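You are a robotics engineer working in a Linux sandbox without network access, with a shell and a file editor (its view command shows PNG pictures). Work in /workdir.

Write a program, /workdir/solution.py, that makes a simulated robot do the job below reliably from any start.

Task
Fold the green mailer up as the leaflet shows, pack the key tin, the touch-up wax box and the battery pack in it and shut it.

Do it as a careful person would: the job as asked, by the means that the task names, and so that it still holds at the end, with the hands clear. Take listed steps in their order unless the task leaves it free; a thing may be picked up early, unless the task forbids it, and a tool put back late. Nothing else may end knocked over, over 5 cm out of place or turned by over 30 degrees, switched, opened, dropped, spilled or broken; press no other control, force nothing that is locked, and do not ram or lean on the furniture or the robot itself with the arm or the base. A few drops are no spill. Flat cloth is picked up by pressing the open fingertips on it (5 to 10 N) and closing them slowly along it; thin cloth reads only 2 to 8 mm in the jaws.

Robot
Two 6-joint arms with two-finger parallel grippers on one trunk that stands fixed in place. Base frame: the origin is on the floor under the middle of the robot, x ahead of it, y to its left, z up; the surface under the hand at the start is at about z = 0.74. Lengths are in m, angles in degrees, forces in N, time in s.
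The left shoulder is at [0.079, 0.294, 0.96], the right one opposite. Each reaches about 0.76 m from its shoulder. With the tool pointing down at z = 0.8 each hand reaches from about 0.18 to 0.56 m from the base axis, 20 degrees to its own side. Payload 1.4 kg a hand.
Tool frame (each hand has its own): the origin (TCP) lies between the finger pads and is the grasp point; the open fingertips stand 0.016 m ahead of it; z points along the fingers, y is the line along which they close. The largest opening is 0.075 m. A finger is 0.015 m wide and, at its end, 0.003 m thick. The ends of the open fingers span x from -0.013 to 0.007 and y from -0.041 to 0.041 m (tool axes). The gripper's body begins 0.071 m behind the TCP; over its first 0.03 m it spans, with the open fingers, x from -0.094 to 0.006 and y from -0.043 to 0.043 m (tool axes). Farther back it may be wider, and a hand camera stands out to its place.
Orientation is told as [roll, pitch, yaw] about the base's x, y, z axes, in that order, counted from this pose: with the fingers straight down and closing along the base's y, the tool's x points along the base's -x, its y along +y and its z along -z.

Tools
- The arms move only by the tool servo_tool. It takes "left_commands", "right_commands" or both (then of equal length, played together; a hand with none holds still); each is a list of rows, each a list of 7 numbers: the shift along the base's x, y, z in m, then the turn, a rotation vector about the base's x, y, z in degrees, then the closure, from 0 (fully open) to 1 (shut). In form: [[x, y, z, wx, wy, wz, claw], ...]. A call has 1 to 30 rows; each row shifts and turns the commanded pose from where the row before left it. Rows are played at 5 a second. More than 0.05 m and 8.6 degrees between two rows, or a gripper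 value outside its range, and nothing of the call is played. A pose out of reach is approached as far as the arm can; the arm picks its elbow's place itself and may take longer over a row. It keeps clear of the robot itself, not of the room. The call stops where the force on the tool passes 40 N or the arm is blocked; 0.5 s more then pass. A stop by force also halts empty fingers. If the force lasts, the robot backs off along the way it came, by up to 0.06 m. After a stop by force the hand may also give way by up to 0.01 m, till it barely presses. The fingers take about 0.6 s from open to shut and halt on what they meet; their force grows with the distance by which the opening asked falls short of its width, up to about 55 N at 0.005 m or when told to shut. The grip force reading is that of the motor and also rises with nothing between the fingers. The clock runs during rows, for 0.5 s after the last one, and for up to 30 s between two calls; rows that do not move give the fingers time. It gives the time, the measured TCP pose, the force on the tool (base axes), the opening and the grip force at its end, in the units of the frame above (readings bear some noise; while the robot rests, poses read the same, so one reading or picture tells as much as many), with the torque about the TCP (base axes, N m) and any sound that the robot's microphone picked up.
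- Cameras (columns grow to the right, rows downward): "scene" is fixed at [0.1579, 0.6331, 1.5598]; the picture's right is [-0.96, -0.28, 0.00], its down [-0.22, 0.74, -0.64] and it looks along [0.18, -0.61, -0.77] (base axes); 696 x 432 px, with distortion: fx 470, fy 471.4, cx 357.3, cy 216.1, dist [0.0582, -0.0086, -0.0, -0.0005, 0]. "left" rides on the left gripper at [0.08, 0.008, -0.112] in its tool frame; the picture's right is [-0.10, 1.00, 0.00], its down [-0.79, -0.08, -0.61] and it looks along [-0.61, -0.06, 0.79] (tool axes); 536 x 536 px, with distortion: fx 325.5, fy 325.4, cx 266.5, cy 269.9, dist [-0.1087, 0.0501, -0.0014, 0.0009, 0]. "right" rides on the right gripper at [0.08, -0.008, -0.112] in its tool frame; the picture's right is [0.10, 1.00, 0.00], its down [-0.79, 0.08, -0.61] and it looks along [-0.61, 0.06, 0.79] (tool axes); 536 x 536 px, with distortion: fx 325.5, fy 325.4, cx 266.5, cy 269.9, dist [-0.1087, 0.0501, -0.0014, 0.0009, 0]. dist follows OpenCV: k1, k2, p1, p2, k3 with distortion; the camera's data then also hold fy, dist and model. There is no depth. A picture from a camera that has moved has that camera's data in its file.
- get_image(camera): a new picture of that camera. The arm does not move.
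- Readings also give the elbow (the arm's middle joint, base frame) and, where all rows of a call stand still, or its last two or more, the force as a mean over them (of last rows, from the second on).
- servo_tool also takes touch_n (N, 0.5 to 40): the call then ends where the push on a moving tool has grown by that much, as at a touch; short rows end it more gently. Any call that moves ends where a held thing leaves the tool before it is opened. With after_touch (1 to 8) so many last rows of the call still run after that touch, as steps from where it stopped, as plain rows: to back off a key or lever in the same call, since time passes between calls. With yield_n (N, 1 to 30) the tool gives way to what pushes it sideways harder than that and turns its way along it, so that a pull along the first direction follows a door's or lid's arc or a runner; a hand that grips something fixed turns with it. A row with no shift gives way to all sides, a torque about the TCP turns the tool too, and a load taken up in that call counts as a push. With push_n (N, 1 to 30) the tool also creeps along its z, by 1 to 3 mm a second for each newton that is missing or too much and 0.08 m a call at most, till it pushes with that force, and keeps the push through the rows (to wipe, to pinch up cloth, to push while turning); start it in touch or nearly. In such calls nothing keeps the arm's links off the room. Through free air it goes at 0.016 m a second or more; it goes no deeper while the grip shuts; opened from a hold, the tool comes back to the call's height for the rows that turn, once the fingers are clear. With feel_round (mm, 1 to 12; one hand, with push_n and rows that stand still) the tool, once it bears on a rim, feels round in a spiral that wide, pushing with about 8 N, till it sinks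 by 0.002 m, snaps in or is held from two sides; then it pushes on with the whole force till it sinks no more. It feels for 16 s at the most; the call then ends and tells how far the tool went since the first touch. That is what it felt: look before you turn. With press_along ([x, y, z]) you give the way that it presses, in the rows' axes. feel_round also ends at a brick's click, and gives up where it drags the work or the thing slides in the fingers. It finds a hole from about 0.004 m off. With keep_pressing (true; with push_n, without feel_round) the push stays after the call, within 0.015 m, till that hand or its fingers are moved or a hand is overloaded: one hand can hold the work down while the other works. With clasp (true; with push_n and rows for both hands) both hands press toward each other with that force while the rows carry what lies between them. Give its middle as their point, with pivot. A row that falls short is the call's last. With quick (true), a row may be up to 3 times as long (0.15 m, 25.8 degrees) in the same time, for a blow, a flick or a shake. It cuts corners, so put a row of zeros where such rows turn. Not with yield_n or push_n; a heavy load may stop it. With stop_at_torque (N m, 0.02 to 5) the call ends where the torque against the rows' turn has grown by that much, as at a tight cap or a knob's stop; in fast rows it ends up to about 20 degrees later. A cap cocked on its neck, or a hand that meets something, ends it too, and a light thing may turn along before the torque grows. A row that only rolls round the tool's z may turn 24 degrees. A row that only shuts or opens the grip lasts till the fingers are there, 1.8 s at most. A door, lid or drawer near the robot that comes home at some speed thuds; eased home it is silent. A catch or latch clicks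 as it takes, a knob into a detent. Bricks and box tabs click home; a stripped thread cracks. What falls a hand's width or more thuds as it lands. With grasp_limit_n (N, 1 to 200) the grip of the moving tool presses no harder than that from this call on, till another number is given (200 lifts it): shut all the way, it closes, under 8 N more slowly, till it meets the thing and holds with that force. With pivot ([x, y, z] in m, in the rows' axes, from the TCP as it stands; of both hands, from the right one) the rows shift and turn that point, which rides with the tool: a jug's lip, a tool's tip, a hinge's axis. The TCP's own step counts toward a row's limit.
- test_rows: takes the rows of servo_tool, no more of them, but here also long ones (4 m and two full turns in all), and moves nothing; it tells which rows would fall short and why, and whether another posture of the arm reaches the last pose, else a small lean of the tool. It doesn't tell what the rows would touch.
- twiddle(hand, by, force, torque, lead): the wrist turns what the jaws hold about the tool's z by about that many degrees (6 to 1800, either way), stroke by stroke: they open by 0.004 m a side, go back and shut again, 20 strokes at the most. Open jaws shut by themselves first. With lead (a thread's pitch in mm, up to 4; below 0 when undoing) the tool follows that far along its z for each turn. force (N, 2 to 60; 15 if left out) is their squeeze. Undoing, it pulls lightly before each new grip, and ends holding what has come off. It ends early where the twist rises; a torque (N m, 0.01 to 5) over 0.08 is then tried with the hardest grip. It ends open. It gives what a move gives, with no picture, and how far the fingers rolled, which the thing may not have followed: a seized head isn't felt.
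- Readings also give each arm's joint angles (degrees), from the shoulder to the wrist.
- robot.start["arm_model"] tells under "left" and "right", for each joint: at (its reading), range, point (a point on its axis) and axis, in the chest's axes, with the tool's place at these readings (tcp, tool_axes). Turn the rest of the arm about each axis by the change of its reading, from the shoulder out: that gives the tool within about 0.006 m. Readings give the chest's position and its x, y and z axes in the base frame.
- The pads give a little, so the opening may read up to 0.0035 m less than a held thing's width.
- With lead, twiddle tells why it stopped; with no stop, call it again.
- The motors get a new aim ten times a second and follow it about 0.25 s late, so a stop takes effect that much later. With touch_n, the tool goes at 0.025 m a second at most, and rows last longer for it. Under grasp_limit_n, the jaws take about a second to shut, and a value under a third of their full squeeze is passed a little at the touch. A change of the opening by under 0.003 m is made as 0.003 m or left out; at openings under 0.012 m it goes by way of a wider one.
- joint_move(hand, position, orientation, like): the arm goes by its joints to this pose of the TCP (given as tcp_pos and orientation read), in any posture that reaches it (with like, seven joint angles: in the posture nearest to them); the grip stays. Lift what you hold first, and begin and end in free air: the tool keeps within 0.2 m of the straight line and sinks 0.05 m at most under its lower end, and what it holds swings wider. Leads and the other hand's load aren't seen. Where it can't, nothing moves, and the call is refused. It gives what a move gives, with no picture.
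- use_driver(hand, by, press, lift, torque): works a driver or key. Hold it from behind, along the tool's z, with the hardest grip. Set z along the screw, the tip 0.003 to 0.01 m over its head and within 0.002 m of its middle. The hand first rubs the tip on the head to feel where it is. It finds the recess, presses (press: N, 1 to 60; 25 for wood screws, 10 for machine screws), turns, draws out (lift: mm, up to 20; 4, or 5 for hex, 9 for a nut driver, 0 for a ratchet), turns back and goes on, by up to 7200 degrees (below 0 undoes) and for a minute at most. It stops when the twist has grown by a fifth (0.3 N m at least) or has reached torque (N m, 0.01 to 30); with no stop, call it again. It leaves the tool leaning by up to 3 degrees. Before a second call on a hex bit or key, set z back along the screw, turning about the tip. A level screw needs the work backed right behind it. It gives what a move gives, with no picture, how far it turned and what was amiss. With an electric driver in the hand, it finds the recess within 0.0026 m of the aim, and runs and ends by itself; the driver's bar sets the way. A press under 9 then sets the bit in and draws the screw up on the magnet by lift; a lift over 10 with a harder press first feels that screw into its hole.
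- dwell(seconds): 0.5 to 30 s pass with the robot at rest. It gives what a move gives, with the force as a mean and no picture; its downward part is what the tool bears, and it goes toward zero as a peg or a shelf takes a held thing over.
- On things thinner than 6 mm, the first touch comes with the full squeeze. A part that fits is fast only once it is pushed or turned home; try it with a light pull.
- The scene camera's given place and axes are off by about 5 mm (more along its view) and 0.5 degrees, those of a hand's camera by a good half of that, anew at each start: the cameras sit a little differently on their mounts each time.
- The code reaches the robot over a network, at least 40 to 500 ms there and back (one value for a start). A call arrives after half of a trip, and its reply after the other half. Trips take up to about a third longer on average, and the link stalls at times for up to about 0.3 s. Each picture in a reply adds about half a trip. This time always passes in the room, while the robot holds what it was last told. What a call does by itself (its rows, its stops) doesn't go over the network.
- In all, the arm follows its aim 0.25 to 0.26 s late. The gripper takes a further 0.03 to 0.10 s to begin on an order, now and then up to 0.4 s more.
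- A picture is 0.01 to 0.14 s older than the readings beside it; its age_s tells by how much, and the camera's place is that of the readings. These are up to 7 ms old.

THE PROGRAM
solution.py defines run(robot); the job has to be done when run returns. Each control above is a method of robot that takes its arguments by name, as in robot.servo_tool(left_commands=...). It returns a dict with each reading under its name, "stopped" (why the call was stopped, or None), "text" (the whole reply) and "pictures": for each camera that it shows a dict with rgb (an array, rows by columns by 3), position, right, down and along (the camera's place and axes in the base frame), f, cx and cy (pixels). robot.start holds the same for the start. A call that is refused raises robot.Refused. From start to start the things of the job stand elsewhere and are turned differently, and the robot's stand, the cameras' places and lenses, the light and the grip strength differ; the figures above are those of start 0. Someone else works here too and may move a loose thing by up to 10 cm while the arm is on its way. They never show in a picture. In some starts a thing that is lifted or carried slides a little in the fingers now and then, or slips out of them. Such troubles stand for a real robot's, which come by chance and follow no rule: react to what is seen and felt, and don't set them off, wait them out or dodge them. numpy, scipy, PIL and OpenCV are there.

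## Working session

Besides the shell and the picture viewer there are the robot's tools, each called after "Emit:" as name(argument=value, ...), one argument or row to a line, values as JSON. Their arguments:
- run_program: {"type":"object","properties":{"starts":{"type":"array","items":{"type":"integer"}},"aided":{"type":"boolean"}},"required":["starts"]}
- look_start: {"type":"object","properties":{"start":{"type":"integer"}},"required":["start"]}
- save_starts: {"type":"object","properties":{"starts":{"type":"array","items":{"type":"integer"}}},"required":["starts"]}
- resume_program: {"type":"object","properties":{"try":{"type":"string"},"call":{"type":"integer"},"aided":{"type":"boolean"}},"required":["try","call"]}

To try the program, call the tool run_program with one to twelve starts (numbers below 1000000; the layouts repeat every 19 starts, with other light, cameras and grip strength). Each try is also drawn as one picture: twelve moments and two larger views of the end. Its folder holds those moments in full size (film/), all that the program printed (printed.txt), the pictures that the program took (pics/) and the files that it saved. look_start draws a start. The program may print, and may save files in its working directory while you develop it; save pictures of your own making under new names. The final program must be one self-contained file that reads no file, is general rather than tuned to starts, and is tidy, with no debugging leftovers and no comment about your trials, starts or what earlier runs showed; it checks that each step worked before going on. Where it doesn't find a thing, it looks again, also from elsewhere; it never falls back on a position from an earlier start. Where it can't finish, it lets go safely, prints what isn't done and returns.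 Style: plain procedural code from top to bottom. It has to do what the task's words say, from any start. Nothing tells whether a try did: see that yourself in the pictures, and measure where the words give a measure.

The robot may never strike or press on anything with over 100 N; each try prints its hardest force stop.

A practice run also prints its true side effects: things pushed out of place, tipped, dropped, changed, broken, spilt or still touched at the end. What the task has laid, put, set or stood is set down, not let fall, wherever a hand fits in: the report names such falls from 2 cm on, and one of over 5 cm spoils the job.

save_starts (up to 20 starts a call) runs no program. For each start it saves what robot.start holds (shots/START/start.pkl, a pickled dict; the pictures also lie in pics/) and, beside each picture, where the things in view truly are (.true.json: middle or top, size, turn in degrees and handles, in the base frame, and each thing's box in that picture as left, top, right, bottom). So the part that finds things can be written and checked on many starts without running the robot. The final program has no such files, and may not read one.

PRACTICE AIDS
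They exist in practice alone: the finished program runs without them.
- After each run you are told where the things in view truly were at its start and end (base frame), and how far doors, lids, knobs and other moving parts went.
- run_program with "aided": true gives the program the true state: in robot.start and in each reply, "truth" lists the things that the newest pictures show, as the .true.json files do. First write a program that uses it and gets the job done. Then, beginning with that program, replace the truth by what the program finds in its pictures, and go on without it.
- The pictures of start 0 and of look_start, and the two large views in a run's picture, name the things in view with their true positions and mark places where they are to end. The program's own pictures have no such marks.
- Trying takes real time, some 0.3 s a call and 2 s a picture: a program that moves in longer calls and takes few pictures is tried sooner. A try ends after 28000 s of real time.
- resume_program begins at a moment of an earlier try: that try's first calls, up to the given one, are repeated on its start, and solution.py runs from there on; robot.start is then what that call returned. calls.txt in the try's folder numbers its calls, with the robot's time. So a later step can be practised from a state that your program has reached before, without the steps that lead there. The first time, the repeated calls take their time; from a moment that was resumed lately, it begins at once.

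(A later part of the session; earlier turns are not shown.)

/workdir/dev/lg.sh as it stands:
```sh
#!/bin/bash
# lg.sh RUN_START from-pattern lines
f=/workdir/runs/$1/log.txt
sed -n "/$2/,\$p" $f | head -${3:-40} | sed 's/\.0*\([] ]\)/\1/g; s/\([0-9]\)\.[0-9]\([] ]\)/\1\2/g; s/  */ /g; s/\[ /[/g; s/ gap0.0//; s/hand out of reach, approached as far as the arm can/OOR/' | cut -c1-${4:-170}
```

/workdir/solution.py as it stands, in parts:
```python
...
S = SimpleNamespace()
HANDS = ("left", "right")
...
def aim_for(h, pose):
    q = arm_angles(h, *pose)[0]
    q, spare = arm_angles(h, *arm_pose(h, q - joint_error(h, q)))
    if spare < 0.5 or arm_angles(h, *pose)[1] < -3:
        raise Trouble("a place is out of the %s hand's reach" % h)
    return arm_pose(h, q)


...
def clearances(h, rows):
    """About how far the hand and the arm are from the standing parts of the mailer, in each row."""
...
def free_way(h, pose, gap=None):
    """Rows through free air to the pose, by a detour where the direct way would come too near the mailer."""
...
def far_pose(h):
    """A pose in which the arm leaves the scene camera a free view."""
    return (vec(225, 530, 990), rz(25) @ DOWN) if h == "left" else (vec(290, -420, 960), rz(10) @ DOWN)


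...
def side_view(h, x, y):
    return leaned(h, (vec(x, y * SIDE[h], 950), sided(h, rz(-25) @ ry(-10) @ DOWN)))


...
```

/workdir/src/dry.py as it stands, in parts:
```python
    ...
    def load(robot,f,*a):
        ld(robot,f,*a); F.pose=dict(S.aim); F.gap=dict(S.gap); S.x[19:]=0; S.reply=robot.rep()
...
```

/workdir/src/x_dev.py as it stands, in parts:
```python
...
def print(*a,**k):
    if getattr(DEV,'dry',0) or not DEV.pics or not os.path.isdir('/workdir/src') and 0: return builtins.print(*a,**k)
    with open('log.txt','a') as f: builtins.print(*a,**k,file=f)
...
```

```bash
cd /workdir; for s in 5 9; do echo "--- $s"; dev/lg.sh 062_start$s "DONE raising the back" 26 150; done; echo; for s in 2 3; do echo "--- $s"; dev/lg.sh 062_start$s "DONE packing the battery" 12 170; done
```

```text
--- 5
== DONE raising the back wall t 271 call 142
 #27 r t276 127/143 d[1 -3 -1] box[385 8 -4] T[387 11 -4] 
 r t280 aim[-19 -92 -26] at[17 -63 -4 ] F[-5 -4 29]
 #28 l t282 74/79 d[0 2 -1] box[384 8 -4] T[388 12 -4] 
 158 l t291 aim[-15 63 11] at[-3 44 29] F[-9 2 21] gap29.6
 TRUE back=76 front=147 Lbe=-13 Lfe=-27 Rbe=-13 Rfe=-27 x=400 y=16 yaw=-10
 166 l t293 aim[-24 72 -0] at[-1 45 21] F[-0 -2 13] gap29.6
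 TRUE front=156 Lfe=-63 Rfe=-63
 #29 lr t302 443/537 d[-26 -15 1] box[397 14 -10] T[400 16 -10] front=154/79 Lfe=-19/-30 Rfe=-21/-30
== DONE raising the front wall t 302 call 157
 #30 l t307 42/127 d[-1 0 0] box[397 14 -10] T[400 16 -10] front=154/79 Lfe=-19/-30
 !! 309 None {'the left forearm leant on something, up to 7 N': ''}
 l t313 aim[-21 42 19] at[-22 42 20] F[6 -2 -2]
 #31 lr t318 425/561 d[-18 -3 1] box[386 14 -10] T[390 16 -10] front=154/77 Lfe=-18/-23 Rfe=-21/-25
 #32 l t322 43/129 d[-1 2 -1] box[386 14 -10] T[390 16 -10] front=154/77 Lfe=-18/-23
 !! 324 None {'the left forearm leant on something, up to 7 N': ''}
 l t329 aim[-21 42 19] at[-22 41 19] F[4 -1 -2]
 #33 lr t333 412/551 d[-18 -4 1] box[386 14 -10] T[390 16 -10] front=154/77 Lfe=-17/-23 Rfe=-20/-25
 #34 l t337 48/131 d[-1 1 0] box[385 14 -10] T[390 16 -10] front=156/77 Lfe=-18/-23
 l t344 aim[-20 42 18] at[-21 42 17 ] F[4 -2 -2]
 #35 lr t349 415/563 d[-14 -2 1] box[383 14 -9] T[388 17 -9] front=155/76 Lfe=-18/-22
folding the right ears in: squaring the box up
 #36 lr t351 420/562 d[0 1 0] box[382 14 -10] T[388 17 -9] front=155/76 Lfe=-18/-22 Rfe=-17/-25 Rbe=-14 Rtop=-3/1
 #37 l t356 45/130 d[-2 0 0] box[382 14 -10] T[388 17 -9] front=155/76 Lfe=-18/-22
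 !! 358 None {'the left forearm leant on something, up to 4 N': ''}
 l t362 aim[-20 42 19] at[-23 44 17] F[0 0 -2]
--- 9
== DONE raising the back wall t 224 call 121
 #26 r t230 130/152 d[3 -3 0] box[383 26 -2] T[384 27 -2] 
 r t233 aim[-19 -92 -27] at[16 -64 -3] F[-3 -1 26]
 #27 l t235 76/82 d[-1 2 -1] box[384 25 -2] T[384 27 -2] 
 158 l t244 aim[-15 63 11] at[-3 45 29] F[-9 2 22] gap29.9
 TRUE back=74 front=148 Lbe=-10 Lfe=-30 Rbe=-10 Rfe=-30 x=395 yaw=-8
 165 l t246 aim[-23 72 0] at[-1 45 22] F[-1 -2 13] gap29.6
 TRUE front=156 Lfe=-61 Rfe=-61
 #28 lr t255 395/507 d[-22 -14 0] box[395 30 -8] T[395 31 -8] front=149/79 Lfe=-19/-29 Rfe=-22/-29
== DONE raising the front wall t 255 call 136
 #29 l t260 43/127 d[-1 1 0] box[395 30 -8] T[395 31 -8] front=149/79 Lfe=-18/-29
 l t266 aim[-22 42 22] at[-24 42 22] F[2 -0 -0]
 #30 lr t271 396/524 d[-14 -18 0] box[389 30 -8] T[391 31 -8] front=148/78 Lfe=-17/-26 Rfe=-18/-26
 #31 l t275 46/131 d[-1 0 0] box[389 30 -8] T[391 31 -8] front=147/78 Lfe=-17/-26
 l t282 aim[-23 42 24 ] at[-24 42 23 ] F[4 -1 -1]
 #32 lr t286 421/533 d[-13 -18 0] box[388 30 -8] T[391 31 -8] front=146/78 Lfe=-16/-26 Rfe=-15/-26
 #33 l t290 48/132 d[-2 0 0] box[388 30 -8] T[391 31 -8] front=145/78 Lfe=-15/-26
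 l t297 aim[-24 42 25] at[-25 42 25] F[2 -0 -0]
 #34 lr t301 417/542 d[-13 -18 0] box[388 30 -8] T[391 31 -8] front=143/78 Lfe=-13/-26 Rfe=-11/-26
folding the right ears in: squaring the box up
 #35 lr t304 441/546 d[0 -1 0] box[388 31 -8] T[391 31 -8] front=143/78 Lfe=-14/-26 Rfe=-9/-26 Rbe=-11
 #36 l t308 45/134 d[-1 2 -1] box[388 31 -8] T[391 31 -8] front=143/78 Lfe=-13/-26
 l t315 aim[-25 42 26] at[-27 42 27] F[4 -2 -2]
 #37 lr t319 416/537 d[-13 -18 1] box[387 30 -8] T[391 31 -8] front=140/78 flap=3/-0 Lfe=-12/-25 Rfe=-8/-26
 #38 l t323 51/134 d[-1 0 0] box[387 30 -8] T[391 31 -8] front=140/78 Lfe=-11/-25
 l t330 aim[-26 42 28] at[-28 42 29] F[3 -1 1]

--- 2
== DONE packing the battery pack t 620 call 427
 #49 lr t624 10/250 FAIL d[0 0 0] box[397 23 3] T[338 190 -12] tilt103 Rtop=93/78 Rinn=93/101
 #50 s t629 27/73 FAIL d[0 0 0] box[416 146 -51] T[338 190 -12] tilt103 
Not done: the mailer was not found, and what comes after it.
--- 3
== DONE packing the battery pack t 689 call 399
 #54 lr t692 31/349 FAIL d[0 0 0] box[398 30 -1] T[272 62 -20] tilt87 Ltop=90/78 Linn=90/101 Rtop=93/86
Not done: the mailer was not found, and what comes after it.
```

```bash
cd /workdir; for s in 0 16; do echo "--- $s"; dev/lg.sh 062_start$s "DONE packing the battery" 75 150; done
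```

```text
--- 0
== DONE packing the battery pack t 678 call 424
 #53 lr t681 289/329 d[0 0 1] box[404 52 3] T[413 51 3] Ltop=90/95 Linn=90/86 Rtop=93/87
 #54 l t685 38/45 d[2 1 -1] box[403 53 3] T[413 51 3] Ltop=90/95 Linn=90/86 Rtop=93/87
 l t691 aim[-59 42 43] at[-61 41 45] F[-0 4 3] gap2.7
 #55 lr t695 300/356 d[-1 -3 0] box[381 11 1] T[390 8 0] Linn=93/86 Rfe=86/90 Rtop=93/87
== DONE squaring the box up t 695 call 436
 #56 r t699 85/104 d[0 1 1] box[380 10 0] T[390 8 0] Rtop=93/87
 r t702 aim[63 -68 118] at[64 -69 119 ] F[-0 -0 0] gap2.1
 TRUE back=89 Linn=86 Ltop=94 Rwin=1 Rtop=86 x=398 y=10 yaw=-2
 #57 l t705 34/35 d[-4 -1 -2] box[380 10 1] T[398 11 -2] Linn=93/86 Rtop=93/86
 l t711 aim[21 29 162] at[19 22 174] F[-0 0 5] gap57.8
 TRUE lid=1 flap=104 x=394 yaw=0
 l t713 aim[56 33 134] at[44 27 141] F[-5 1 4] gap38.1
 TRUE flap=159 x=397 y=12 yaw=-2
 l t720 aim[63 20 148] at[62 19 149] F[-5 2 1] gap6.9
 TRUE Rinn=93 flap=172 x=400 y=0 yaw=2
 #58 lr t733 290/376 d[-2 10 1] box[386 3 2] T[400 0 2] flap=97 Linn=93/86 Rtop=93/86
== DONE folding the flap t 732 call 457
 #59 r t737 76/117 d[-3 2 0] box[388 2 2] T[400 0 2] Rtop=93/86
 r t741 aim[58 -68 118] at[59 -69 118] F[3 -1 0] gap2.1
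 TRUE flap=99 x=403 y=2 yaw=0
 #60 l t744 83/91 d[-13 -3 1] box[396 8 1] T[403 2 0] Rtop=93/86
 l t749 aim[20 82 114] at[20 86 109] F[5 3 -2] gap58.4
 TRUE Lwin=90
 l t751 aim[45 57 117] at[38 59 113] F[1 3 -2] gap33.7
 TRUE Lwin=148 x=406
 l t755 aim[58 61 108] at[56 62 107] F[-5 1 -0] gap8.0
 TRUE Lwin=169 x=404
 #61 r t759 70/108 d[4 9 1] box[395 0 0] T[404 1 0] lid=3/0 Linn=93/86 Lwin=95/169 Rtop=93/86
 r t765 aim[19 -82 114] at[27 -86 110] F[6 -3 -0] gap58.0
 TRUE Lwin=172 Rwin=13 x=392 y=12 yaw=-10
 r t767 aim[44 -57 117] at[48 -59 117] F[3 -3 2] gap33.7
 TRUE Rwin=6 y=10
 r t770 aim[57 -61 108] at[60 -62 109] F[1 -0 1] gap8.8
 TRUE lid=-1 Rwin=4 y=7 yaw=-7
 #62 lr t780 284/383 d[-2 -21 0] box[359 15 -20] T[369 11 -21] Lout=85/90 Linn=93/86 Lwin=103 Rtop=93/86 Rwin=2
 #63 r t786 83/113 d[-1 3 0] box[358 13 -20] T[369 11 -21] Lout=85/90 Rtop=93/86
 r t790 aim[58 -68 118] at[58 -70 118] F[0 -0 3] gap2.1
 TRUE Lwin=103 Rwin=1 x=372 y=11 yaw=-22
folding the wings: a place is out of the left hand's reach
 #64 lr t795 279/367 d[-6 -4 1] box[362 14 -22] T[372 11 -22] lid=3/-0 Lout=86/90 Linn=93/86 Lwin=103 Rtop=93/86 Rwin=3
Not done: folding the wings, and what comes after it.
--- 16
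== DONE packing the battery pack t 604 call 387
 #51 lr t608 272/321 d[-2 -2 0] box[400 33 -5] T[405 26 -6] Ltop=90/80 Linn=90/100 Rtop=93/85
 #52 l t611 42/52 d[3 1 0] box[399 33 -5] T[405 26 -6] Ltop=90/80 Linn=90/100 Rtop=93/85
 l t617 aim[-59 42 43] at[-59 41 43 ] F[3 1 1] gap2.6
 #53 lr t622 284/330 d[-5 -3 0] box[384 10 0] T[388 3 -1] Ltop=90/79 Linn=90/100 Rtop=93/84
== DONE squaring the box up t 622 call 399
 #54 r t626 87/94 d[-1 0 0] box[385 9 0] T[388 3 -1] Ltop=90/79 Linn=90/100 Rtop=93/84
 r t629 aim[63 -68 118] at[65 -68 120] F[1 -0 3] gap2.2
 TRUE front=89 Rwin=4 x=399 y=6
 #55 l t631 26/30 d[-2 -1 -1] box[385 9 0] T[399 6 -4] Ltop=90/79 Linn=90/100 Rtop=93/84
 l t637 aim[21 29 163] at[18 23 170] F[-0 -1 3] gap57.8
 TRUE back=90 flap=108 x=395 yaw=-2
 l t639 aim[55 33 134] at[44 25 143 ] F[-1 -1 4] gap37.9
 TRUE flap=156 x=398
 l t644 aim[63 20 148] at[62 19 148] F[-1 -0 0] gap7.7
 TRUE flap=172 y=-4 yaw=1
 #56 lr t652 309/361 d[-3 8 1] box[391 3 2] T[399 -4 1] flap=93 Ltop=93/79 Linn=93/100 Rtop=93/84
== DONE folding the flap t 651 call 419
 #57 r t655 90/99 d[-4 1 -1] box[395 2 2] T[399 -4 1] Ltop=93/79 Linn=93/100 Rtop=93/84
 r t659 aim[58 -68 118] at[61 -69 121] F[-5 -0 1] gap2.2
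 TRUE Rtop=84 flap=94 x=406 y=-2 yaw=-1
 #58 l t662 75/81 d[-13 -6 0] box[402 11 0] T[406 -2 -1] Ltop=93/79 Rtop=93/84
 l t667 aim[19 82 114] at[17 82 109] F[3 3 -2] gap58.1
 TRUE Lwin=96 x=403
 l t668 aim[44 57 117] at[36 57 113] F[-6 2 -1] gap34.1
 TRUE Lwin=148 x=408
 l t671 aim[57 61 108] at[54 58 107] F[-3 1 1] gap7.0
 TRUE Lwin=172 x=404
 #59 r t675 66/93 d[0 6 1] box[402 7 0] T[404 -3 -1] Ltop=95/79 Linn=92/100 Lwin=95/172 Rtop=95/84
 r t680 aim[19 -82 114] at[24 -87 111 ] F[4 -3 -1] gap58.1
 TRUE Lwin=169 Rinn=95 Rwin=91 x=407 yaw=1
 r t682 aim[44 -57 117] at[43 -62 118] F[-7 -2 2] gap33.6
 TRUE Rwin=135 x=416 y=-5 yaw=7
 r t685 aim[57 -61 108] at[59 -61 111] F[-4 -1 2] gap7.2
 TRUE Rwin=171 x=409 y=1 yaw=0
 #60 lr t699 351/408 d[1 -2 1] box[403 10 1] T[407 3 0] Ltop=95/79 Linn=92/100 Lwin=102 Rtop=96/84 Rinn=91/96 Rwin=98
== DONE folding the wings t 699 call 450
 #61 r t704 91/117 d[1 -3 0] box[403 11 1] T[407 3 0] Ltop=95/79 Linn=92/100 Rtop=96/84 Rinn=90/96
 #62 l t709 60/79 d[-4 -1 -1] box[402 10 1] T[415 4 1] Ltop=94/79 Linn=92/100 Rtop=96/84 Rinn=90/96
 l t714 aim[-16 22 118] at[-6 15 123] F[6 -1 0]
 TRUE Lwin=102 lid=49 Rwin=99 x=413 y=6 yaw=3 tilt=3
 r t718 aim[-37 -25 121] at[-38 -25 122] F[-5 -1 1]
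 TRUE flap=109 x=406 y=8 yaw=7 tilt=0
 l t720 aim[-36 28 97] at[-24 18 104] F[3 -1 3]
 r t720 aim[-44 -24 101] at[-48 -27 99] F[-2 -1 3]
 TRUE lid=64
 l t722 aim[-40 28 85] at[-31 20 92 ] F[2 0 4]
 r t722 aim[-46 -23 85] at[-50 -26 81] F[-1 -1 2]
 TRUE lid=74
 l t725 aim[-37 26 59] at[-35 19 65] F[-0 4 12]
 TRUE lid=91 flap=94
 l t727 aim[-45 36 48] at[-36 20 62] F[-3 6 22]
 TRUE 
 l t729 aim[-57 49 36] at[-38 22 57] F[-2 6 25]
 TRUE 
 TRUE x=408 y=4
 #63 lr t734 300/375 d[16 3 2] box[402 10 8] T[408 4 8] lid=80/91 Ltop=95/79 Linn=92/101 Rfe=86/90 Rtop=96/84 Rinn=90/96
 #64 r t739 65/137 d[-4 -3 1] box[405 16 9] T[408 4 8] lid=80/91 Ltop=95/79 Linn=92/101 Rtop=96/84 Rinn=90/96
 #65 l t744 36/78 d[1 9 -3] box[409 5 12] T[420 8 9] lid=80/73 flap=91/102 Ltop=95/78 Linn=92/101 Rtop=96/84 Rinn=90/96
 l t750 aim[-22 24 114] at[-26 23 112] F[4 -4 -0]
 TRUE lid=73 flap=102 x=420 y=8 yaw=10
 r t754 aim[-42 -25 116] at[-39 -26 119] F[-5 -0 1]
 TRUE 
 l t756 aim[-40 31 91] at[-41 27 91] F[0 1 4]
 r t756 aim[-48 -24 96] at[-46 -26 99] F[1 -1 1]
 TRUE lid=78 flap=99
 l t757 aim[-43 31 79] at[-43 27 80] F[-1 1 3]
 r t757 aim[-49 -23 80 ] at[-47 -24 83 ] F[-1 -1 4]
 TRUE lid=84 flap=95
 l t761 aim[-39 28 53] at[-35 15 63] F[-2 3 13]
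 TRUE lid=91 flap=93 x=430 y=-1
 l t763 aim[-45 41 41] at[-36 15 61] F[-4 8 24]
 TRUE 
 l t765 aim[-54 57 29] at[-38 18 56] F[-5 8 25]
 TRUE 
```

```bash
cd /workdir; tail -8 runs/062_start16/log.txt | cut -c1-200; ls runs/062_start16; ls runs/062_start16/pics | tail -12; cat dev/ov.py; ls runs | wc -l; grep -l "shutting the lid t" runs/*/log.txt
```

```text
  TRUE  lid=91 flap=93 x=430 y=-1
   l t763 aim[-45.7  41.2  41.3] at[-36.   15.7  61.6] F[-4.  8. 24.] gap0.0
  TRUE  
   l t765 aim[-54.6  57.4  29.2] at[-38.4  18.6  56.2] F[-5.  8. 25.] gap0.0
  TRUE  
  TRUE  lid=74 flap=102 x=432 y=-4
 #66 lr t771 288/408 d[-20   2   0] box[424   6  11] T[432 -4 10] lid=73 flap=94/102 Ltop=95/78 Linn=92/101 Rfe=84/90 Rtop=96/84 Rinn=90/96
Not done: shutting the lid, and what comes after it.
c100.pkl
c143.pkl
c158.pkl
c179.pkl
c200.pkl
c236.pkl
c257.pkl
c293.pkl
c337.pkl
c370.pkl
c387.pkl
c399.pkl
c419.pkl
c450.pkl
c68.pkl
c84.pkl
calls.txt
film
film.png
log.pkl
log.txt
o001.jpg
o001.pkl
o002.jpg
o002.pkl
o003.jpg
o003.pkl
o004.jpg
o004.pkl
o005.jpg
o005.pkl
o006.jpg
o006.pkl
o007.jpg
o007.pkl
o008.jpg
o008.pkl
o009.jpg
o009.pkl
o010.jpg
o010.pkl
o011.jpg
o011.pkl
o012.jpg
o012.pkl
o013.jpg
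o013.pkl
o014.jpg
o014.pkl
o015.jpg
o015.pkl
o016.jpg
o016.pkl
o017.jpg
o017.pkl
o018.jpg
o018.pkl
o019.jpg
o019.pkl
o020.jpg
o020.pkl
o021.jpg
o021.pkl
o022.jpg
o022.pkl
o023.jpg
o023.pkl
o024.jpg
o024.pkl
o025.jpg
o025.pkl
o026.jpg
o026.pkl
o027.jpg
o027.pkl
o028.jpg
o028.pkl
o029.jpg
o029.pkl
o030.jpg
o030.pkl
o031.jpg
o031.pkl
o032.jpg
o032.pkl
o033.jpg
o033.pkl
o034.jpg
o034.pkl
o035.jpg
o035.pkl
o036.jpg
o036.pkl
o037.jpg
o037.pkl
o038.jpg
o038.pkl
o039.jpg
o039.pkl
o040.jpg
o040.pkl
o041.jpg
o041.pkl
o042.jpg
o042.pkl
o043.jpg
o043.pkl
o044.jpg
o044.pkl
o045.jpg
o045.pkl
o046.jpg
o046.pkl
o047.jpg
o047.pkl
o048.jpg
o048.pkl
o049.jpg
o049.pkl
o050.jpg
o050.pkl
o051.jpg
o051.pkl
o052.jpg
o052.pkl
o053.jpg
o053.pkl
o054.jpg
o054.pkl
o055.jpg
o055.pkl
o056.jpg
o056.pkl
o057.jpg
o057.pkl
o058.jpg
o058.pkl
o059.jpg
o059.pkl
o060.jpg
o060.pkl
o061.jpg
o061.pkl
o062.jpg
o062.pkl
o063.jpg
o063.pkl
o064.jpg
o064.pkl
o065.jpg
o065.pkl
o066.jpg
o066.pkl
pics
printed.txt
solution.py
556_left.json
556_left.png
557_right.json
557_right.png
559_left.json
559_left.png
560_right.json
560_right.png
562_left.json
562_left.png
563_right.json
563_right.png
import sys,cv2,numpy as np,glob
run=sorted(glob.glob(f'/workdir/runs/{sys.argv[1]}*'))[0]; ims=[]
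H=int(sys.argv[3]) if len(sys.argv)>3 else 400
for k in sys.argv[2].split(','):
    if k[0]=='p':
        f=sorted(glob.glob(f'{run}/pics/*{int(k[1:]):03d}_*.png'))[0]; im=cv2.imread(f); im=(255*(im/255)**.75).astype(np.uint8)
        if 'scene' not in f: im=im[::-1,::-1][100:].copy()
    elif k[0]=='f': im=cv2.imread(sorted(glob.glob(f'{run}/film/*'))[int(k[1:])])
    else: im=cv2.imread(f'{run}/o{int(k):03d}.jpg')
    im=cv2.resize(im,(int(im.shape[1]*H/im.shape[0]),H),interpolation=cv2.INTER_AREA); cv2.putText(im,k,(4,16),0,.55,(0,255,255),2); ims.append(im)
C=int(sys.argv[4]) if len(sys.argv)>4 else 3
rows=[np.hstack(ims[i:i+C]) for i in range(0,len(ims),C)]; W=max(r.shape[1] for r in rows)
cv2.imwrite('/workdir/v/a.png',np.vstack([np.pad(r,((0,0),(0,W-r.shape[1]),(0,0))) for r in rows]))
83
```

```bash
cd /workdir; python3 dev/ov.py 062_start16 60,63,66 360 1; grep -n "lid" runs/062_start16/printed.txt | cut -c1-300 | head; tail -30 runs/062_start16/calls.txt | cut -c1-150
```

```text
489 744.4 s get_image
490 746.6 s servo_tool
491 750.1 s servo_tool
492 750.2 s get_image
493 750.4 s get_image
494 754.0 s servo_tool
495 754.2 s get_image
496 754.3 s get_image
497 755.6 s servo_tool
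498 755.7 s get_image
499 755.9 s get_image
500 757.2 s servo_tool
501 757.3 s get_image
502 757.4 s get_image
503 759.5 s servo_tool
504 761.1 s servo_tool
505 761.2 s get_image
506 761.6 s get_image
507 763.0 s servo_tool
508 763.1 s get_image
509 763.3 s get_image
510 764.9 s servo_tool
511 765.0 s get_image
512 765.2 s get_image
513 767.4 s servo_tool
514 767.5 s get_image
515 767.7 s get_image
516 771.0 s servo_tool
517 771.1 s get_image
518 771.2 s get_image
```

View /workdir/v/a.png

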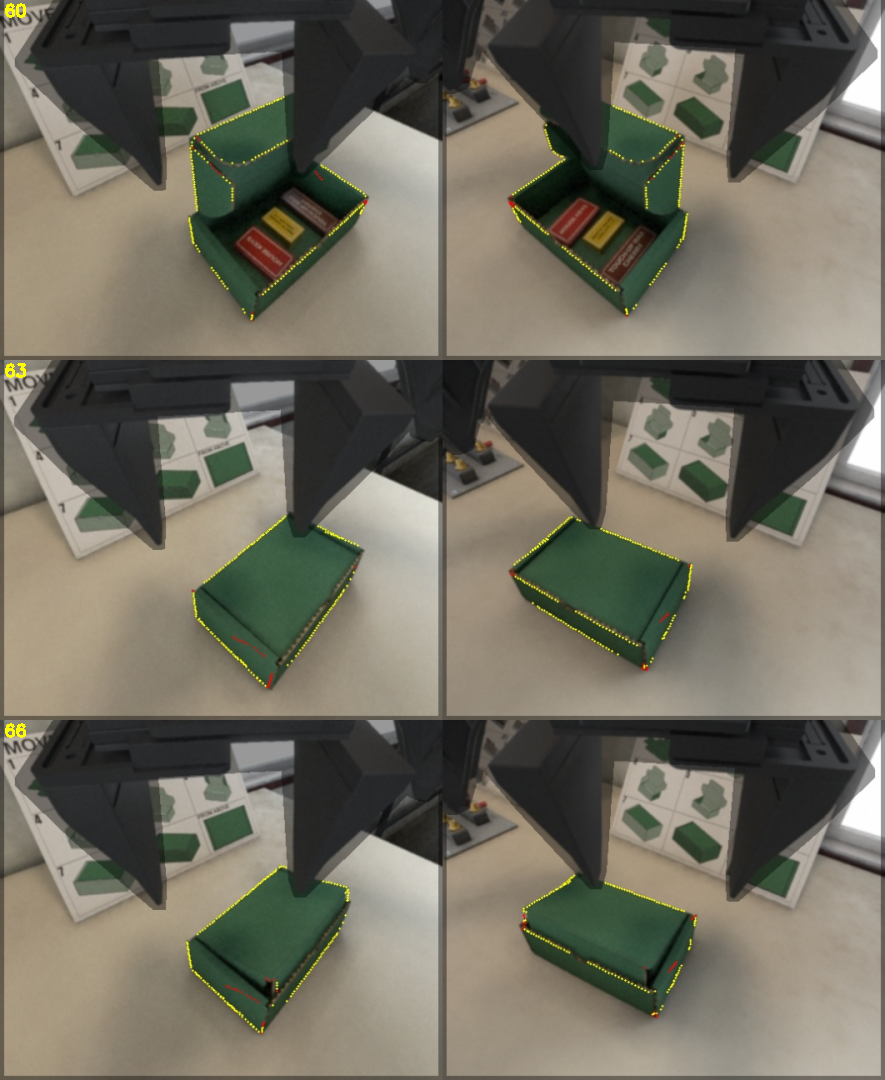

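```bash
cd /workdir; grep -l "lid=\(8[5-9]\|9[0-9]\)" runs/*/log.txt runs/*/printed.txt 2>/dev/null; for f in $(grep -l "TRUE.* lid=\(8[5-9]\|9[0-9]\)" runs/*/log.txt runs/*/printed.txt 2>/dev/null | grep -v 062); do echo "--- $f"; grep -n -B3 -A9 "TRUE.* lid=\(8[8-9]\|9[0-9]\)" $f | tail -16 | cut -c1-150; done; ls /workdir/start0 /workdir/start0/pics; cat runs/062_start16/printed.txt | cut -c1-400 | head -20
```

```text
runs/062_start16/log.txt
runs/056_start3/printed.txt
runs/058_start3/printed.txt
--- runs/056_start3/printed.txt
--- runs/058_start3/printed.txt
43-   r t586 aim[-46.9 -22.9  85.6] at[-57.9 -24.8  78.4] F[-1. -1.  2.] gap0.0
44-  TRUE  lid=67
45-   l t591 aim[-37.2  26.3  59.5] at[-34.4  21.2  66.1] F[-0.  1.  5.] gap0.0
46:  TRUE  lid=91 flap=97
47-   l t593 aim[-45.9  36.   48. ] at[-34.8  22.   63.8] F[-4.  3. 18.] gap0.0
48-  TRUE  
49-   l t595 aim[-57.7  48.5  36.5] at[-37.3  23.5  60.5] F[-2.  5. 23.] gap0.0
50-  TRUE  
51-  TRUE  
52-  TRUE  
53-SAVED z 374
/workdir/start0:
pics

/workdir/start0/pics:
000_left.json
000_left.png
000_right.json
000_right.png
000_scene.json
000_scene.png
```

```bash
cd /workdir; tail -32 runs/058_start3/printed.txt | cut -c1-150; echo; grep -n "lid=\(8[5-9]\|9[0-9]\)" runs/056_start3/printed.txt | cut -c1-200; python3 - <<'E'
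import json,glob
f=sorted(glob.glob('/workdir/shots/*/pics/*scene*.true.json')+glob.glob('/workdir/shots/*/*scene*.true.json'))[0]
d=json.load(open(f))
d=d if isinstance(d,list) else d.get('things',d)
for t in d:
    if 'mailer' in t['name'] and ('lid' in t['name'] or 'flap' in t['name'] or t['name']=='green mailer' or 'front wall' in t['name'] or 'inner' in t['name']): print({k:v for k,v in t.items() if k!='box'})
E
```

```text
   l t534 aim[ 45.9  57.8 118.2] at[ 38.5  61.1 115.8] F[-7.  2.  1.] gap34.1
  TRUE  Lwin=144 Rwin=0 x=385 yaw=-1
   l t538 aim[ 57.5  61.2 108.4] at[ 55.2  61.6 107.9] F[-1.  3.  2.] gap5.3
  TRUE  Lwin=172 Rwin=3 x=382 y=-7 yaw=2
SAVED w1 322
   r t547 aim[ 19.3 -82.1 115.6] at[ 19.8 -85.5 110.5] F[ 4. -4. -2.] gap58.3
  TRUE  Rwin=88 y=-12 yaw=5
   r t549 aim[ 42.5 -57.5 117.1] at[ 36.2 -58.3 115. ] F[ 1. -3. -0.] gap33.5
  TRUE  Lbe=90 Rwin=139 x=390 yaw=7
   r t552 aim[ 57.  -61.3 108.5] at[ 55.9 -60.1 110. ] F[-4. -1.  1.] gap5.0
  TRUE  Rwin=172 x=388 y=-9 yaw=5
  TRUE set Lwin=103 Rwin=100 x=390 y=-2 yaw=1
SAVED w2 339
   l t578 aim[-16.4  22.2 118.7] at[ -4.7  17.5 126. ] F[ 6. -1.  2.] gap0.0
  TRUE  back=91 lid=40 x=388 y=1 yaw=4
   r t582 aim[-37.5 -25.6 121.3] at[-45.5 -22.5 118.8] F[-4.  1.  3.] gap0.0
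  TRUE  flap=115 x=384 yaw=6
   l t584 aim[-36.7  27.6  97.5] at[-21.3  19.3 108. ] F[ 5. -1.  3.] gap0.0
   r t584 aim[-44.6 -24.1 101.6] at[-54.6 -24.6  95.9] F[-1. -1.  3.] gap0.0
  TRUE  lid=56
   l t586 aim[-40.4  28.3  85.8] at[-28.1  20.4  95.7] F[2. 1. 4.] gap0.0
   r t586 aim[-46.9 -22.9  85.6] at[-57.9 -24.8  78.4] F[-1. -1.  2.] gap0.0
  TRUE  lid=67
   l t591 aim[-37.2  26.3  59.5] at[-34.4  21.2  66.1] F[-0.  1.  5.] gap0.0
  TRUE  lid=91 flap=97
   l t593 aim[-45.9  36.   48. ] at[-34.8  22.   63.8] F[-4.  3. 18.] gap0.0
  TRUE  
   l t595 aim[-57.7  48.5  36.5] at[-37.3  23.5  60.5] F[-2.  5. 23.] gap0.0
  TRUE  
  TRUE  
  TRUE  
SAVED z 374

12:  TRUE  lid=85 flap=68
{'name': 'green mailer', 'centre': [0.24, 0.096, 0.741], 'size': [0.196, 0.118, 0.003], 'yaw': -87.0, 'tilt': 0, 'foot_top_z': [0.74, 0.743]}
{'name': 'green mailer right inner wall', 'centre': [0.251, -0.103, 0.741], 'handles': [[0.252, -0.126, 0.741]], 'moves': 'turns', 'axis': [-1.0, -0.05, 0.0], 'pivot': [0.249, -0.072, 0.741], 'now': 0.0, 'shut_open': [90.0, 0.0]}
{'name': 'green mailer left lid wing', 'centre': [0.414, 0.216, 0.741], 'handles': [[0.425, 0.239, 0.741]], 'moves': 'turns', 'axis': [1.0, 0.05, 0.0], 'pivot': [0.413, 0.192, 0.741], 'now': 0.0, 'shut_open': [90.0, 0.0]}
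{'name': 'green mailer lid', 'centre': [0.419, 0.105, 0.741], 'moves': 'turns', 'axis': [0.05, -1.0, 0.0], 'pivot': [0.362, 0.102, 0.741], 'now': -0.0, 'shut_open': [90.0, 0.0]}
{'name': 'green mailer right lid wing', 'centre': [0.426, -0.005, 0.741], 'handles': [[0.439, -0.027, 0.741]], 'moves': 'turns', 'axis': [-1.0, -0.05, 0.0], 'pivot': [0.422, 0.018, 0.741], 'now': 0.0, 'shut_open': [90.0, 0.0]}
```

```bash
cd /workdir; for s in 2 3; do echo "--- $s"; dev/lg.sh 062_start$s "DONE locking the left" 40 150 | grep -v "^ *\(key\|tou\|bat\)" ; done; python3 dev/ov.py 062_start2 46,47,48,49 300 2
```

```text
--- 2
== DONE locking the left side t 533 call 365
 l t559 aim[-18 327 6] at[-18 327 8] F[0 -0 -0] gap41.1
 #46 l t564 0/165 FAIL d[0 0 0] box[397 23 3] T[371 -114 20] Rtop=93/78 Rinn=93/102
 l t567 aim[2 48 10] at[1 48 13] F[-0 0 3] gap41.1
== DONE packing the key tin t 573 call 393
 r t583 aim[107 -231 6] at[106 -230 8] F[-1 -0 0] gap31.0
 #47 r t589 7/128 FAIL d[0 0 0] box[397 23 3] T[329 111 -6] tilt101 lid=1/11 Rtop=93/81 Rinn=93/98
 r t593 aim[2 -52 9] at[6 -51 17 ] F[1 -3 7] gap31.0
== DONE packing the touch-up wax box t 599 call 410
 r t606 aim[-59 -333 6] at[-59 -331 8] F[-3 1 -0] gap29.5
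 #48 r t612 5/195 FAIL d[0 0 0] box[397 23 3] T[333 160 -9] tilt101 lid=1/11 Rtop=93/80 Rinn=93/100
 r t615 aim[2 -4 7] at[1 -3 13] F[-4 -2 8] gap29.3
== DONE packing the battery pack t 620 call 427
 #49 lr t624 10/250 FAIL d[0 0 0] box[397 23 3] T[338 190 -12] tilt103 Rtop=93/78 Rinn=93/101
 #50 s t629 27/73 FAIL d[0 0 0] box[416 146 -51] T[338 190 -12] tilt103 
Not done: the mailer was not found, and what comes after it.
--- 3
== DONE locking the left side t 535 call 310
 l t569 aim[143 223 6] at[146 222 6] F[4 -1 3] gap41.5
 l t587 aim[120 235 6] at[121 236 7 ] F[1 0 -0] gap41.5
 #51 l t592 0/165 FAIL d[0 0 0] box[398 30 -1] T[356 -108 14] Ltop=90/80 Linn=90/99 Rtop=93/88
 l t596 aim[2 48 10] at[2 47 10] F[0 0 2] gap41.5
== DONE packing the key tin t 602 call 348
 r t615 aim[107 -278 6] at[120 -275 16] F[-5 -1 9]
packing the touch-up wax box: the touch-up wax box is not held
 r t638 aim[112 -268 6] at[117 -265 12] F[-1 -0 9] gap31.0
 #52 r t644 1/59 FAIL d[0 0 0] box[398 30 -1] T[295 28 -22] tilt89 Ltop=90/79 Rtop=93/87
 !! 647 stopped in row 3 (right hand): the force on the tool passed its limit {}
packing the touch-up wax box: the hand was stopped with the touch-up wax box
 !! 649 stopped in row 2 (right hand): the force on the tool changed by as muc {}
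== DONE packing the touch-up wax box t 659 call 382
 r t672 aim[161 -192 6] at[162 -193 5 ] F[-0 -1 2] gap29.5
 #53 r t679 1/178 FAIL d[0 0 0] box[398 30 -1] T[274 60 -20] tilt88 Ltop=90/78 Linn=90/101
 r t683 aim[2 -4 7] at[-39 10 16] F[-5 3 38] gap29.5
== DONE packing the battery pack t 689 call 399
 #54 lr t692 31/349 FAIL d[0 0 0] box[398 30 -1] T[272 62 -20] tilt87 Ltop=90/78 Linn=90/101 Rtop=93/86
```

View /workdir/v/a.png

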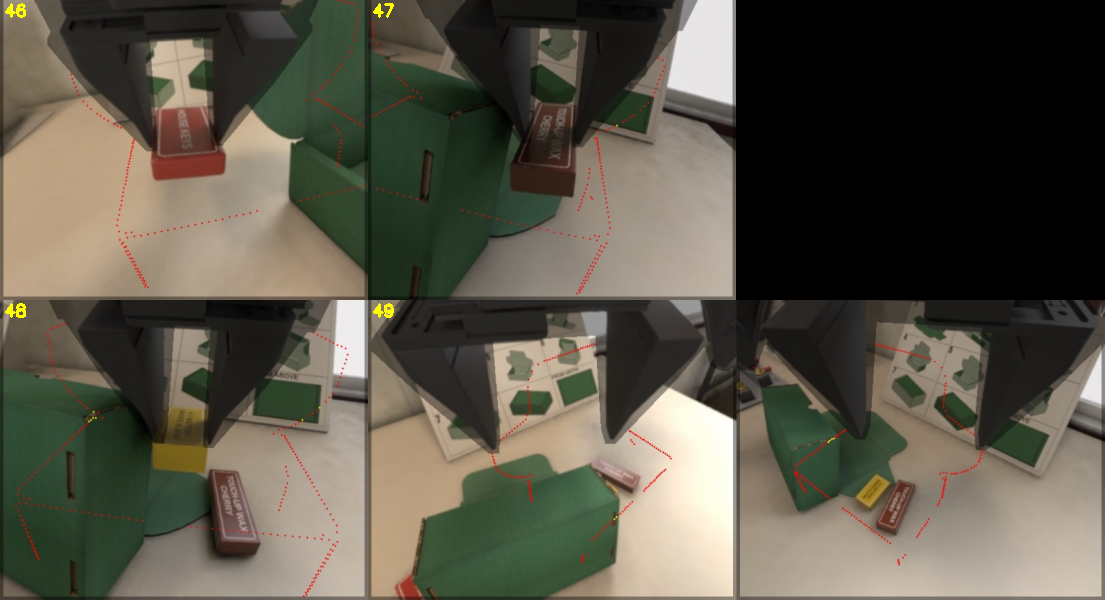

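```bash
cd /workdir; grep -n -B3 -A14 "DONE locking the left" runs/062_start2/log.txt | cut -c1-170; awk '$2>528 && $2<575' runs/062_start2/calls.txt | tr '\n' ';' | sed 's/ s / /g; s/servo_tool/S/g; s/get_image/I/g'; echo; python3 - <<'E'
import json,glob
for f in sorted(glob.glob('/workdir/runs/062_start2/pics/*.json')):
    d=json.load(open(f))
    t=d.get('time',d.get('time_s'))
    if f==sorted(glob.glob('/workdir/runs/062_start2/pics/*.json'))[0]: print(d.keys())
E
ls runs/062_start2/pics | tail -60 | grep png | tr '\n' ' '
```

```text
216-   l t525 aim[-83.  129.7  33.6] at[-39.5 100.7  61.7] F[ 1. -0. 37.] gap9.2
217-  TRUE  
218- #45 lr t534 296/324 d[ -2 -12   0] box[397  23   3] T[400 37 6] Lout=90 Rtop=93/78 Rinn=93/101
219:== DONE locking the left side t 533.8 call 365
220-    key [360 352   2] 0.84 0.53 [ 351  360 -177]
221-    bat [ 366 -307    0] 0.85 [ 377 -297 -179]
222-    tou [ 515 -203   -1] 0.39 0.53 [ 530 -180 -178]
223-    tou [ 515 -202    0] 0.29 0.57 [ 530 -180 -178]
224-    tou [ 518 -201    0] 0.36 0.64 [ 530 -180 -178]
225-    tou [ 517 -201    0] 0.36 0.64 [ 530 -180 -178]
226-    key [361 348   1] 0.97 0.76 [ 351  360 -177]
227-   l t559 aim[-18.3 327.2   6.5] at[-18.9 327.2   8.4] F[ 0. -0. -0.] gap41.1
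228- #46 l t564 0/165 FAIL d[0 0 0] box[397  23   3] T[371 -114 20] Rtop=93/78 Rinn=93/102
229-   l t567 aim[ 2.  48.  10.2] at[ 1.7 48.1 13.6] F[-0.  0.  3.] gap41.1
230-    key [399  68   3] 1.00 0.70 [ 400   83 -174]
231-    key [400  68   4] 1.00 0.70 [ 400   83 -174]
232-== DONE packing the key tin t 573.5 call 393
233-    tou [ 517 -202   -1] 0.68 0.91 [ 530 -180 -179]
361 529.5 S;362 531.7 S;363 533.8 S;364 533.9 I;365 534.1 I;366 538.0 S;367 538.1 I;368 541.2 S;369 541.3 I;370 541.5 I;371 543.7 S;372 543.8 I;373 543.9 I;374 547.3 S;375 547.4 I;376 547.5 I;377 552.0 S;378 554.1 S;379 554.2 I;380 556.3 S;381 558.7 S;382 560.0 S;383 560.8 S;384 561.8 S;385 563.8 S;386 563.9 I;387 566.1 S;388 567.3 S;389 568.7 S;390 570.3 S;391 571.4 S;392 571.5 I;393 573.5 S;
dict_keys(['position', 'right', 'down', 'along', 'f', 'cx', 'cy', 'fy', 'dist', 'model', 'age_s'])
396_left.png 398_left.png 400_left.png 405_left.png 406_right.png 409_scene.png 411_left.png 412_right.png 414_left.png 415_right.png 417_left.png 418_right.png 421_left.png 428_left.png 435_left.png 439_right.png 446_right.png 452_right.png 457_right.png 464_right.png 470_right.png 473_left.png 474_right.png 476_scene.png 478_left.png 479_right.png 481_left.png 482_right.png 484_left.png 485_right.png 
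```

```bash
cd /workdir; python3 dev/ov.py 062_start2 p409,p411,p414,p415,p417,p418,p421,p428 250 4
```

```text
(no output)
```

View /workdir/v/a.png

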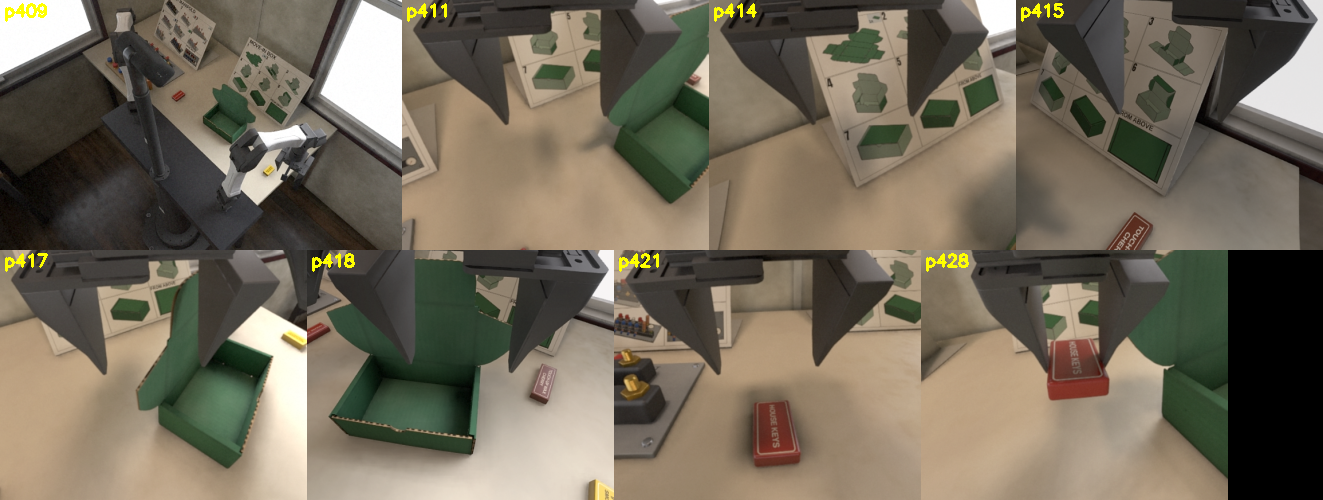

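```bash
cd /workdir; cat > /tmp/r1.py <<'E'
import pickle,numpy as np,sys
sys.path.insert(0,'/workdir')
exec(open('/workdir/solution.py').read())
S.__dict__.update(pickle.load(open('/workdir/runs/062_start2/c365.pkl','rb')))
L=pickle.load(open('/workdir/runs/062_start2/log.pkl','rb'))
for aim,r in L:
    if 533<r['time']<555: print(r['time'],np.round(np.array(r['left_tcp_pos'])*1000),r['left_orientation'],np.round(np.array(r['right_tcp_pos'])*1000),r['right_orientation'])
prev={h:far_pose(h) for h in HANDS}
for x,y in ((430,260),(560,220),(330,120)):
    for h in HANDS:
        S.aim[h]=aim_for(h,prev[h]); S.gap[h]=75
        pose=side_view(h,x,y); rows=free_way(h,pose); c=clearances(h,rows)
        print(h,x,y,np.round(pose[0]),len(rows),np.round(c).astype(int))
        if x==330: print([tuple(np.round(r[0]).astype(int).tolist()) for r in rows])
        prev[h]=pose
E
python3 /tmp/r1.py
```

```text
(no output)
```

```bash
cd /workdir; sed -i "s#^exec(open#import builtins as B\nexec(open#; s/print(/B.print(/g" /tmp/r1.py; rm -f log.txt; python3 /tmp/r1.py
```

```text
533.8 [352. 152. 988.] [-2.0, -12.6, -28.7] [ 358.  -85. 1000.] [-0.5, -21.0, 30.7]
538.0 [212. 528. 990.] [-3.4, 1.5, 26.5] [ 312. -415.  964.] [-4.1, -4.2, 11.0]
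541.2 [420. 275. 949.] [-2.7, -7.8, -23.6] [ 444. -238.  960.] [-2.7, -15.0, 26.8]
543.7 [550. 242. 946.] [1.0, -19.2, -25.0] [ 570. -191.  963.] [-5.6, -26.9, 27.9]
547.3 [329. 132. 949.] [-1.8, -6.9, -24.0] [334. -94. 956.] [0.4, -15.4, 26.0]
552.0 [329. 132. 948.] [-1.9, -6.8, -24.1] [ 312. -414.  964.] [-4.2, -4.1, 11.2]
554.1 [342. 360. 838.] [-1.9, -24.5, 3.2] [ 312. -414.  964.] [-4.2, -4.1, 11.1]
left 430 260 [430. 260. 950.] 10 [99 99 99 99 99 99 99 99 99 84]
right 430 260 [ 430. -260.  950.] 7 [99 99 99 99 99 99 95]
left 560 220 [557. 221. 949.] 4 [78 79 81 80]
right 560 220 [ 557. -221.  949.] 4 [95 94 91 86]
left 330 120 [330. 120. 950.] 7 [50 38 27 20 39 57 58]
[(524, 217, 947), (495, 194, 951), (464, 175, 953), (432, 160, 954), (398, 148, 953), (363, 140, 951), (328, 136, 948)]
right 330 120 [ 330. -120.  950.] 7 [61 45 36 31 53 76 88]
[(541, -166, 964), (510, -144, 966), (477, -127, 967), (442, -113, 966), (407, -103, 964), (371, -97, 960), (336, -95, 955)]
```

```bash
cd /workdir; dev/lg.sh 062_start4 "DONE bending the left" 48 150; echo ---1; dev/lg.sh 062_start1 "DONE locking the left" 14 150; grep -n "key" runs/062_start1/log.txt | head -8; grep " 699.2 \| 622.0 " runs/062_start16/calls.txt
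```

```text
== DONE bending the left side's end up t 162 call 112
 l t176 aim[-9 173 91] at[-13 173 87] F[-2 -1 -2] gap3.0
 TRUE front=3 Linn=50 Lout=6 Ltop=9 Rinn=26 Rtop=1 x=348 y=12 yaw=-5 tilt=15
 r t184 aim[128 -68 140] at[127 -68 137] F[6 -1 -4]
 TRUE back=4 Linn=54 Lout=14 Ltop=11 lid=3 Rwin=2 x=343 y=17 yaw=-10 tilt=21
 TRUE back=2 Linn=27 Lout=5 Ltop=2 x=339 y=11 tilt=24
 l t193 aim[-116 46 -9 ] at[-95 34 2] F[-3 0 26]
 TRUE back=11 front=26 lid=6 Rwin=8 x=350 yaw=-8 tilt=26
 r t198 aim[-34 -68 235] at[-31 -68 234] F[7 -1 -1]
 TRUE back=72 front=24 Lbe=-5 lid=9 Rwin=1 tilt=24
 TRUE back=40 front=13 lid=2 y=13 tilt=3
 l t207 aim[-57 71 -21] at[-22 52 -1] F[-6 0 26]
 108 r t211 aim[18 -59 117] at[22 -59 117] F[2 -0 -2]
 TRUE back=81 lid=7 tilt=0
 #25 l t215 4/91 FAIL d[0 0 0] box[398 26 2] T[349 14 -9] front=36/13 back=51/38 Lout=0/5 Linn=32/27 Rwin=10/1
 l t230 aim[21 194 -4] at[19 169 17] F[-0 1 25] gap3.3
 TRUE back=45 Lbe=-1 Linn=61 Lout=-0 Ltop=-2 lid=2 x=362 y=7 yaw=-4 tilt=2
 -173 r t237 aim[-1 -86 -4] at[8 -89 1 ] F[2 -10 10]
 TRUE back=92 Rwin=-2 x=353 y=12 yaw=-7 tilt=0
 -172 r t238 aim[-5 -93 -11 ] at[7 -91 -0] F[0 -11 14]
 TRUE 
 #26 lr t254 331/448 d[22 12 0] box[369 11 -1] T[368 6 -2] front=13 back=45 Lbe=-2/1 Rbe=-2/1
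 l t270 aim[22 194 -3] at[21 190 0] F[2 -0 9]
 TRUE back=42 Lbe=1 Linn=4 Ltop=-5 lid=0 Rwin=1 y=-35 yaw=0
 -175 r t278 aim[0 -87 -3] at[-16 -98 -0 ] F[-5 -14 16]
 TRUE back=79 Linn=1 Lout=2 Ltop=-1 lid=-2 Rwin=20 x=293 y=-5 yaw=-15 tilt=2
 -174 r t279 aim[-3 -94 -9] at[-16 -99 -1] F[-4 -14 19]
 TRUE 
 #27 lr t295 4/291 FAIL d[0 0 0] box[369 11 -1] T[284 -9 -17] front=13 back=80/42 lid=4/-4 Lbe=-12/1 Linn=32/12 Rbe=-12/1 Rwin=3/8
 #28 s t302 261/357 d[4 -3 2] box[284 -4 -17] T[284 -9 -17] front=11 back=41 Rbe=-8/1 Rwin=3/8
 #29 lr t306 317/404 d[-1 1 -1] box[284 -4 -17] T[284 -9 -17] front=11 back=41 Lbe=-1/1 Ltop=-3/-1 Linn=23/12 Rbe=0 Rwin=6/8
 l t322 aim[25 193 -2] at[24 188 1] F[1 -0 6]
 TRUE back=42 Linn=12 Lout=0 lid=-4 Rwin=7 x=282 y=9 yaw=-13 tilt=0
 !! 328 None {'right OOR': "row 27 (row 27: the arm would meet the robot's body; short by 0.011 m and 5 degrees)"}
 142 r t328 aim[2 -72 51] at[2 -72 51] F[2 -1 -2]
 TRUE back=83 Rwin=9 x=244 y=38 yaw=-28
 !! 329 None {'right OOR': "row 1 (row 1: the arm would meet the robot's body; short by 0.01 m and 6 degrees)"}
raising the back wall: a hand was stopped on its way
 #30 lr t337 33/409 FAIL d[0 0 0] box[284 -4 -17] T[245 104 -27] front=11 back=41 Lout=-1/3 Ltop=20/-1
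 #31 s t344 236/339 d[-25 -9 -4] box[245 108 -27] T[245 104 -27] front=11 back=39 Lout=-0/3 Ltop=7/-1 Linn=30/13 Rinn=26/22
 #32 lr t349 285/345 d[1 1 0] box[244 108 -27] T[245 104 -27] front=12 back=39 Ltop=-2/-1 Linn=22/13
Not done: raising the back wall, and what comes after it.
---1
== DONE locking the left side t 539 call 333
 key [547 258 20] 0.46 0.30 [563 252 -163]
 tou [623 -264 -86] 0.69 0.85 [633 -272 -86]
 tou [624 -265 -86] 0.55 0.85 [633 -272 -86]
 bat [551 -319 -1] 0.80 [557 -325 179]
 key [547 258 19] 0.50 0.35 [563 252 -163]
 key [546 259 19] 0.61 0.35 [563 252 -163]
Not done: the key tin was not found, and what comes after it.
14:    key [548 259  18] 0.79 0.59 [ 563  252 -163]
21:    key [549 260  18] 0.79 0.63 [ 563  252 -163]
35:    key [549 259  18] 0.88 0.67 [ 563  252 -163]
199:    key [547 258  20] 0.46 0.30 [ 563  252 -163]
203:    key [547 258  19] 0.50 0.35 [ 563  252 -163]
204:    key [546 259  19] 0.61 0.35 [ 563  252 -163]
205:Not done: the key tin was not found, and what comes after it.
397 622.0 s servo_tool
448 699.2 s servo_tool
```

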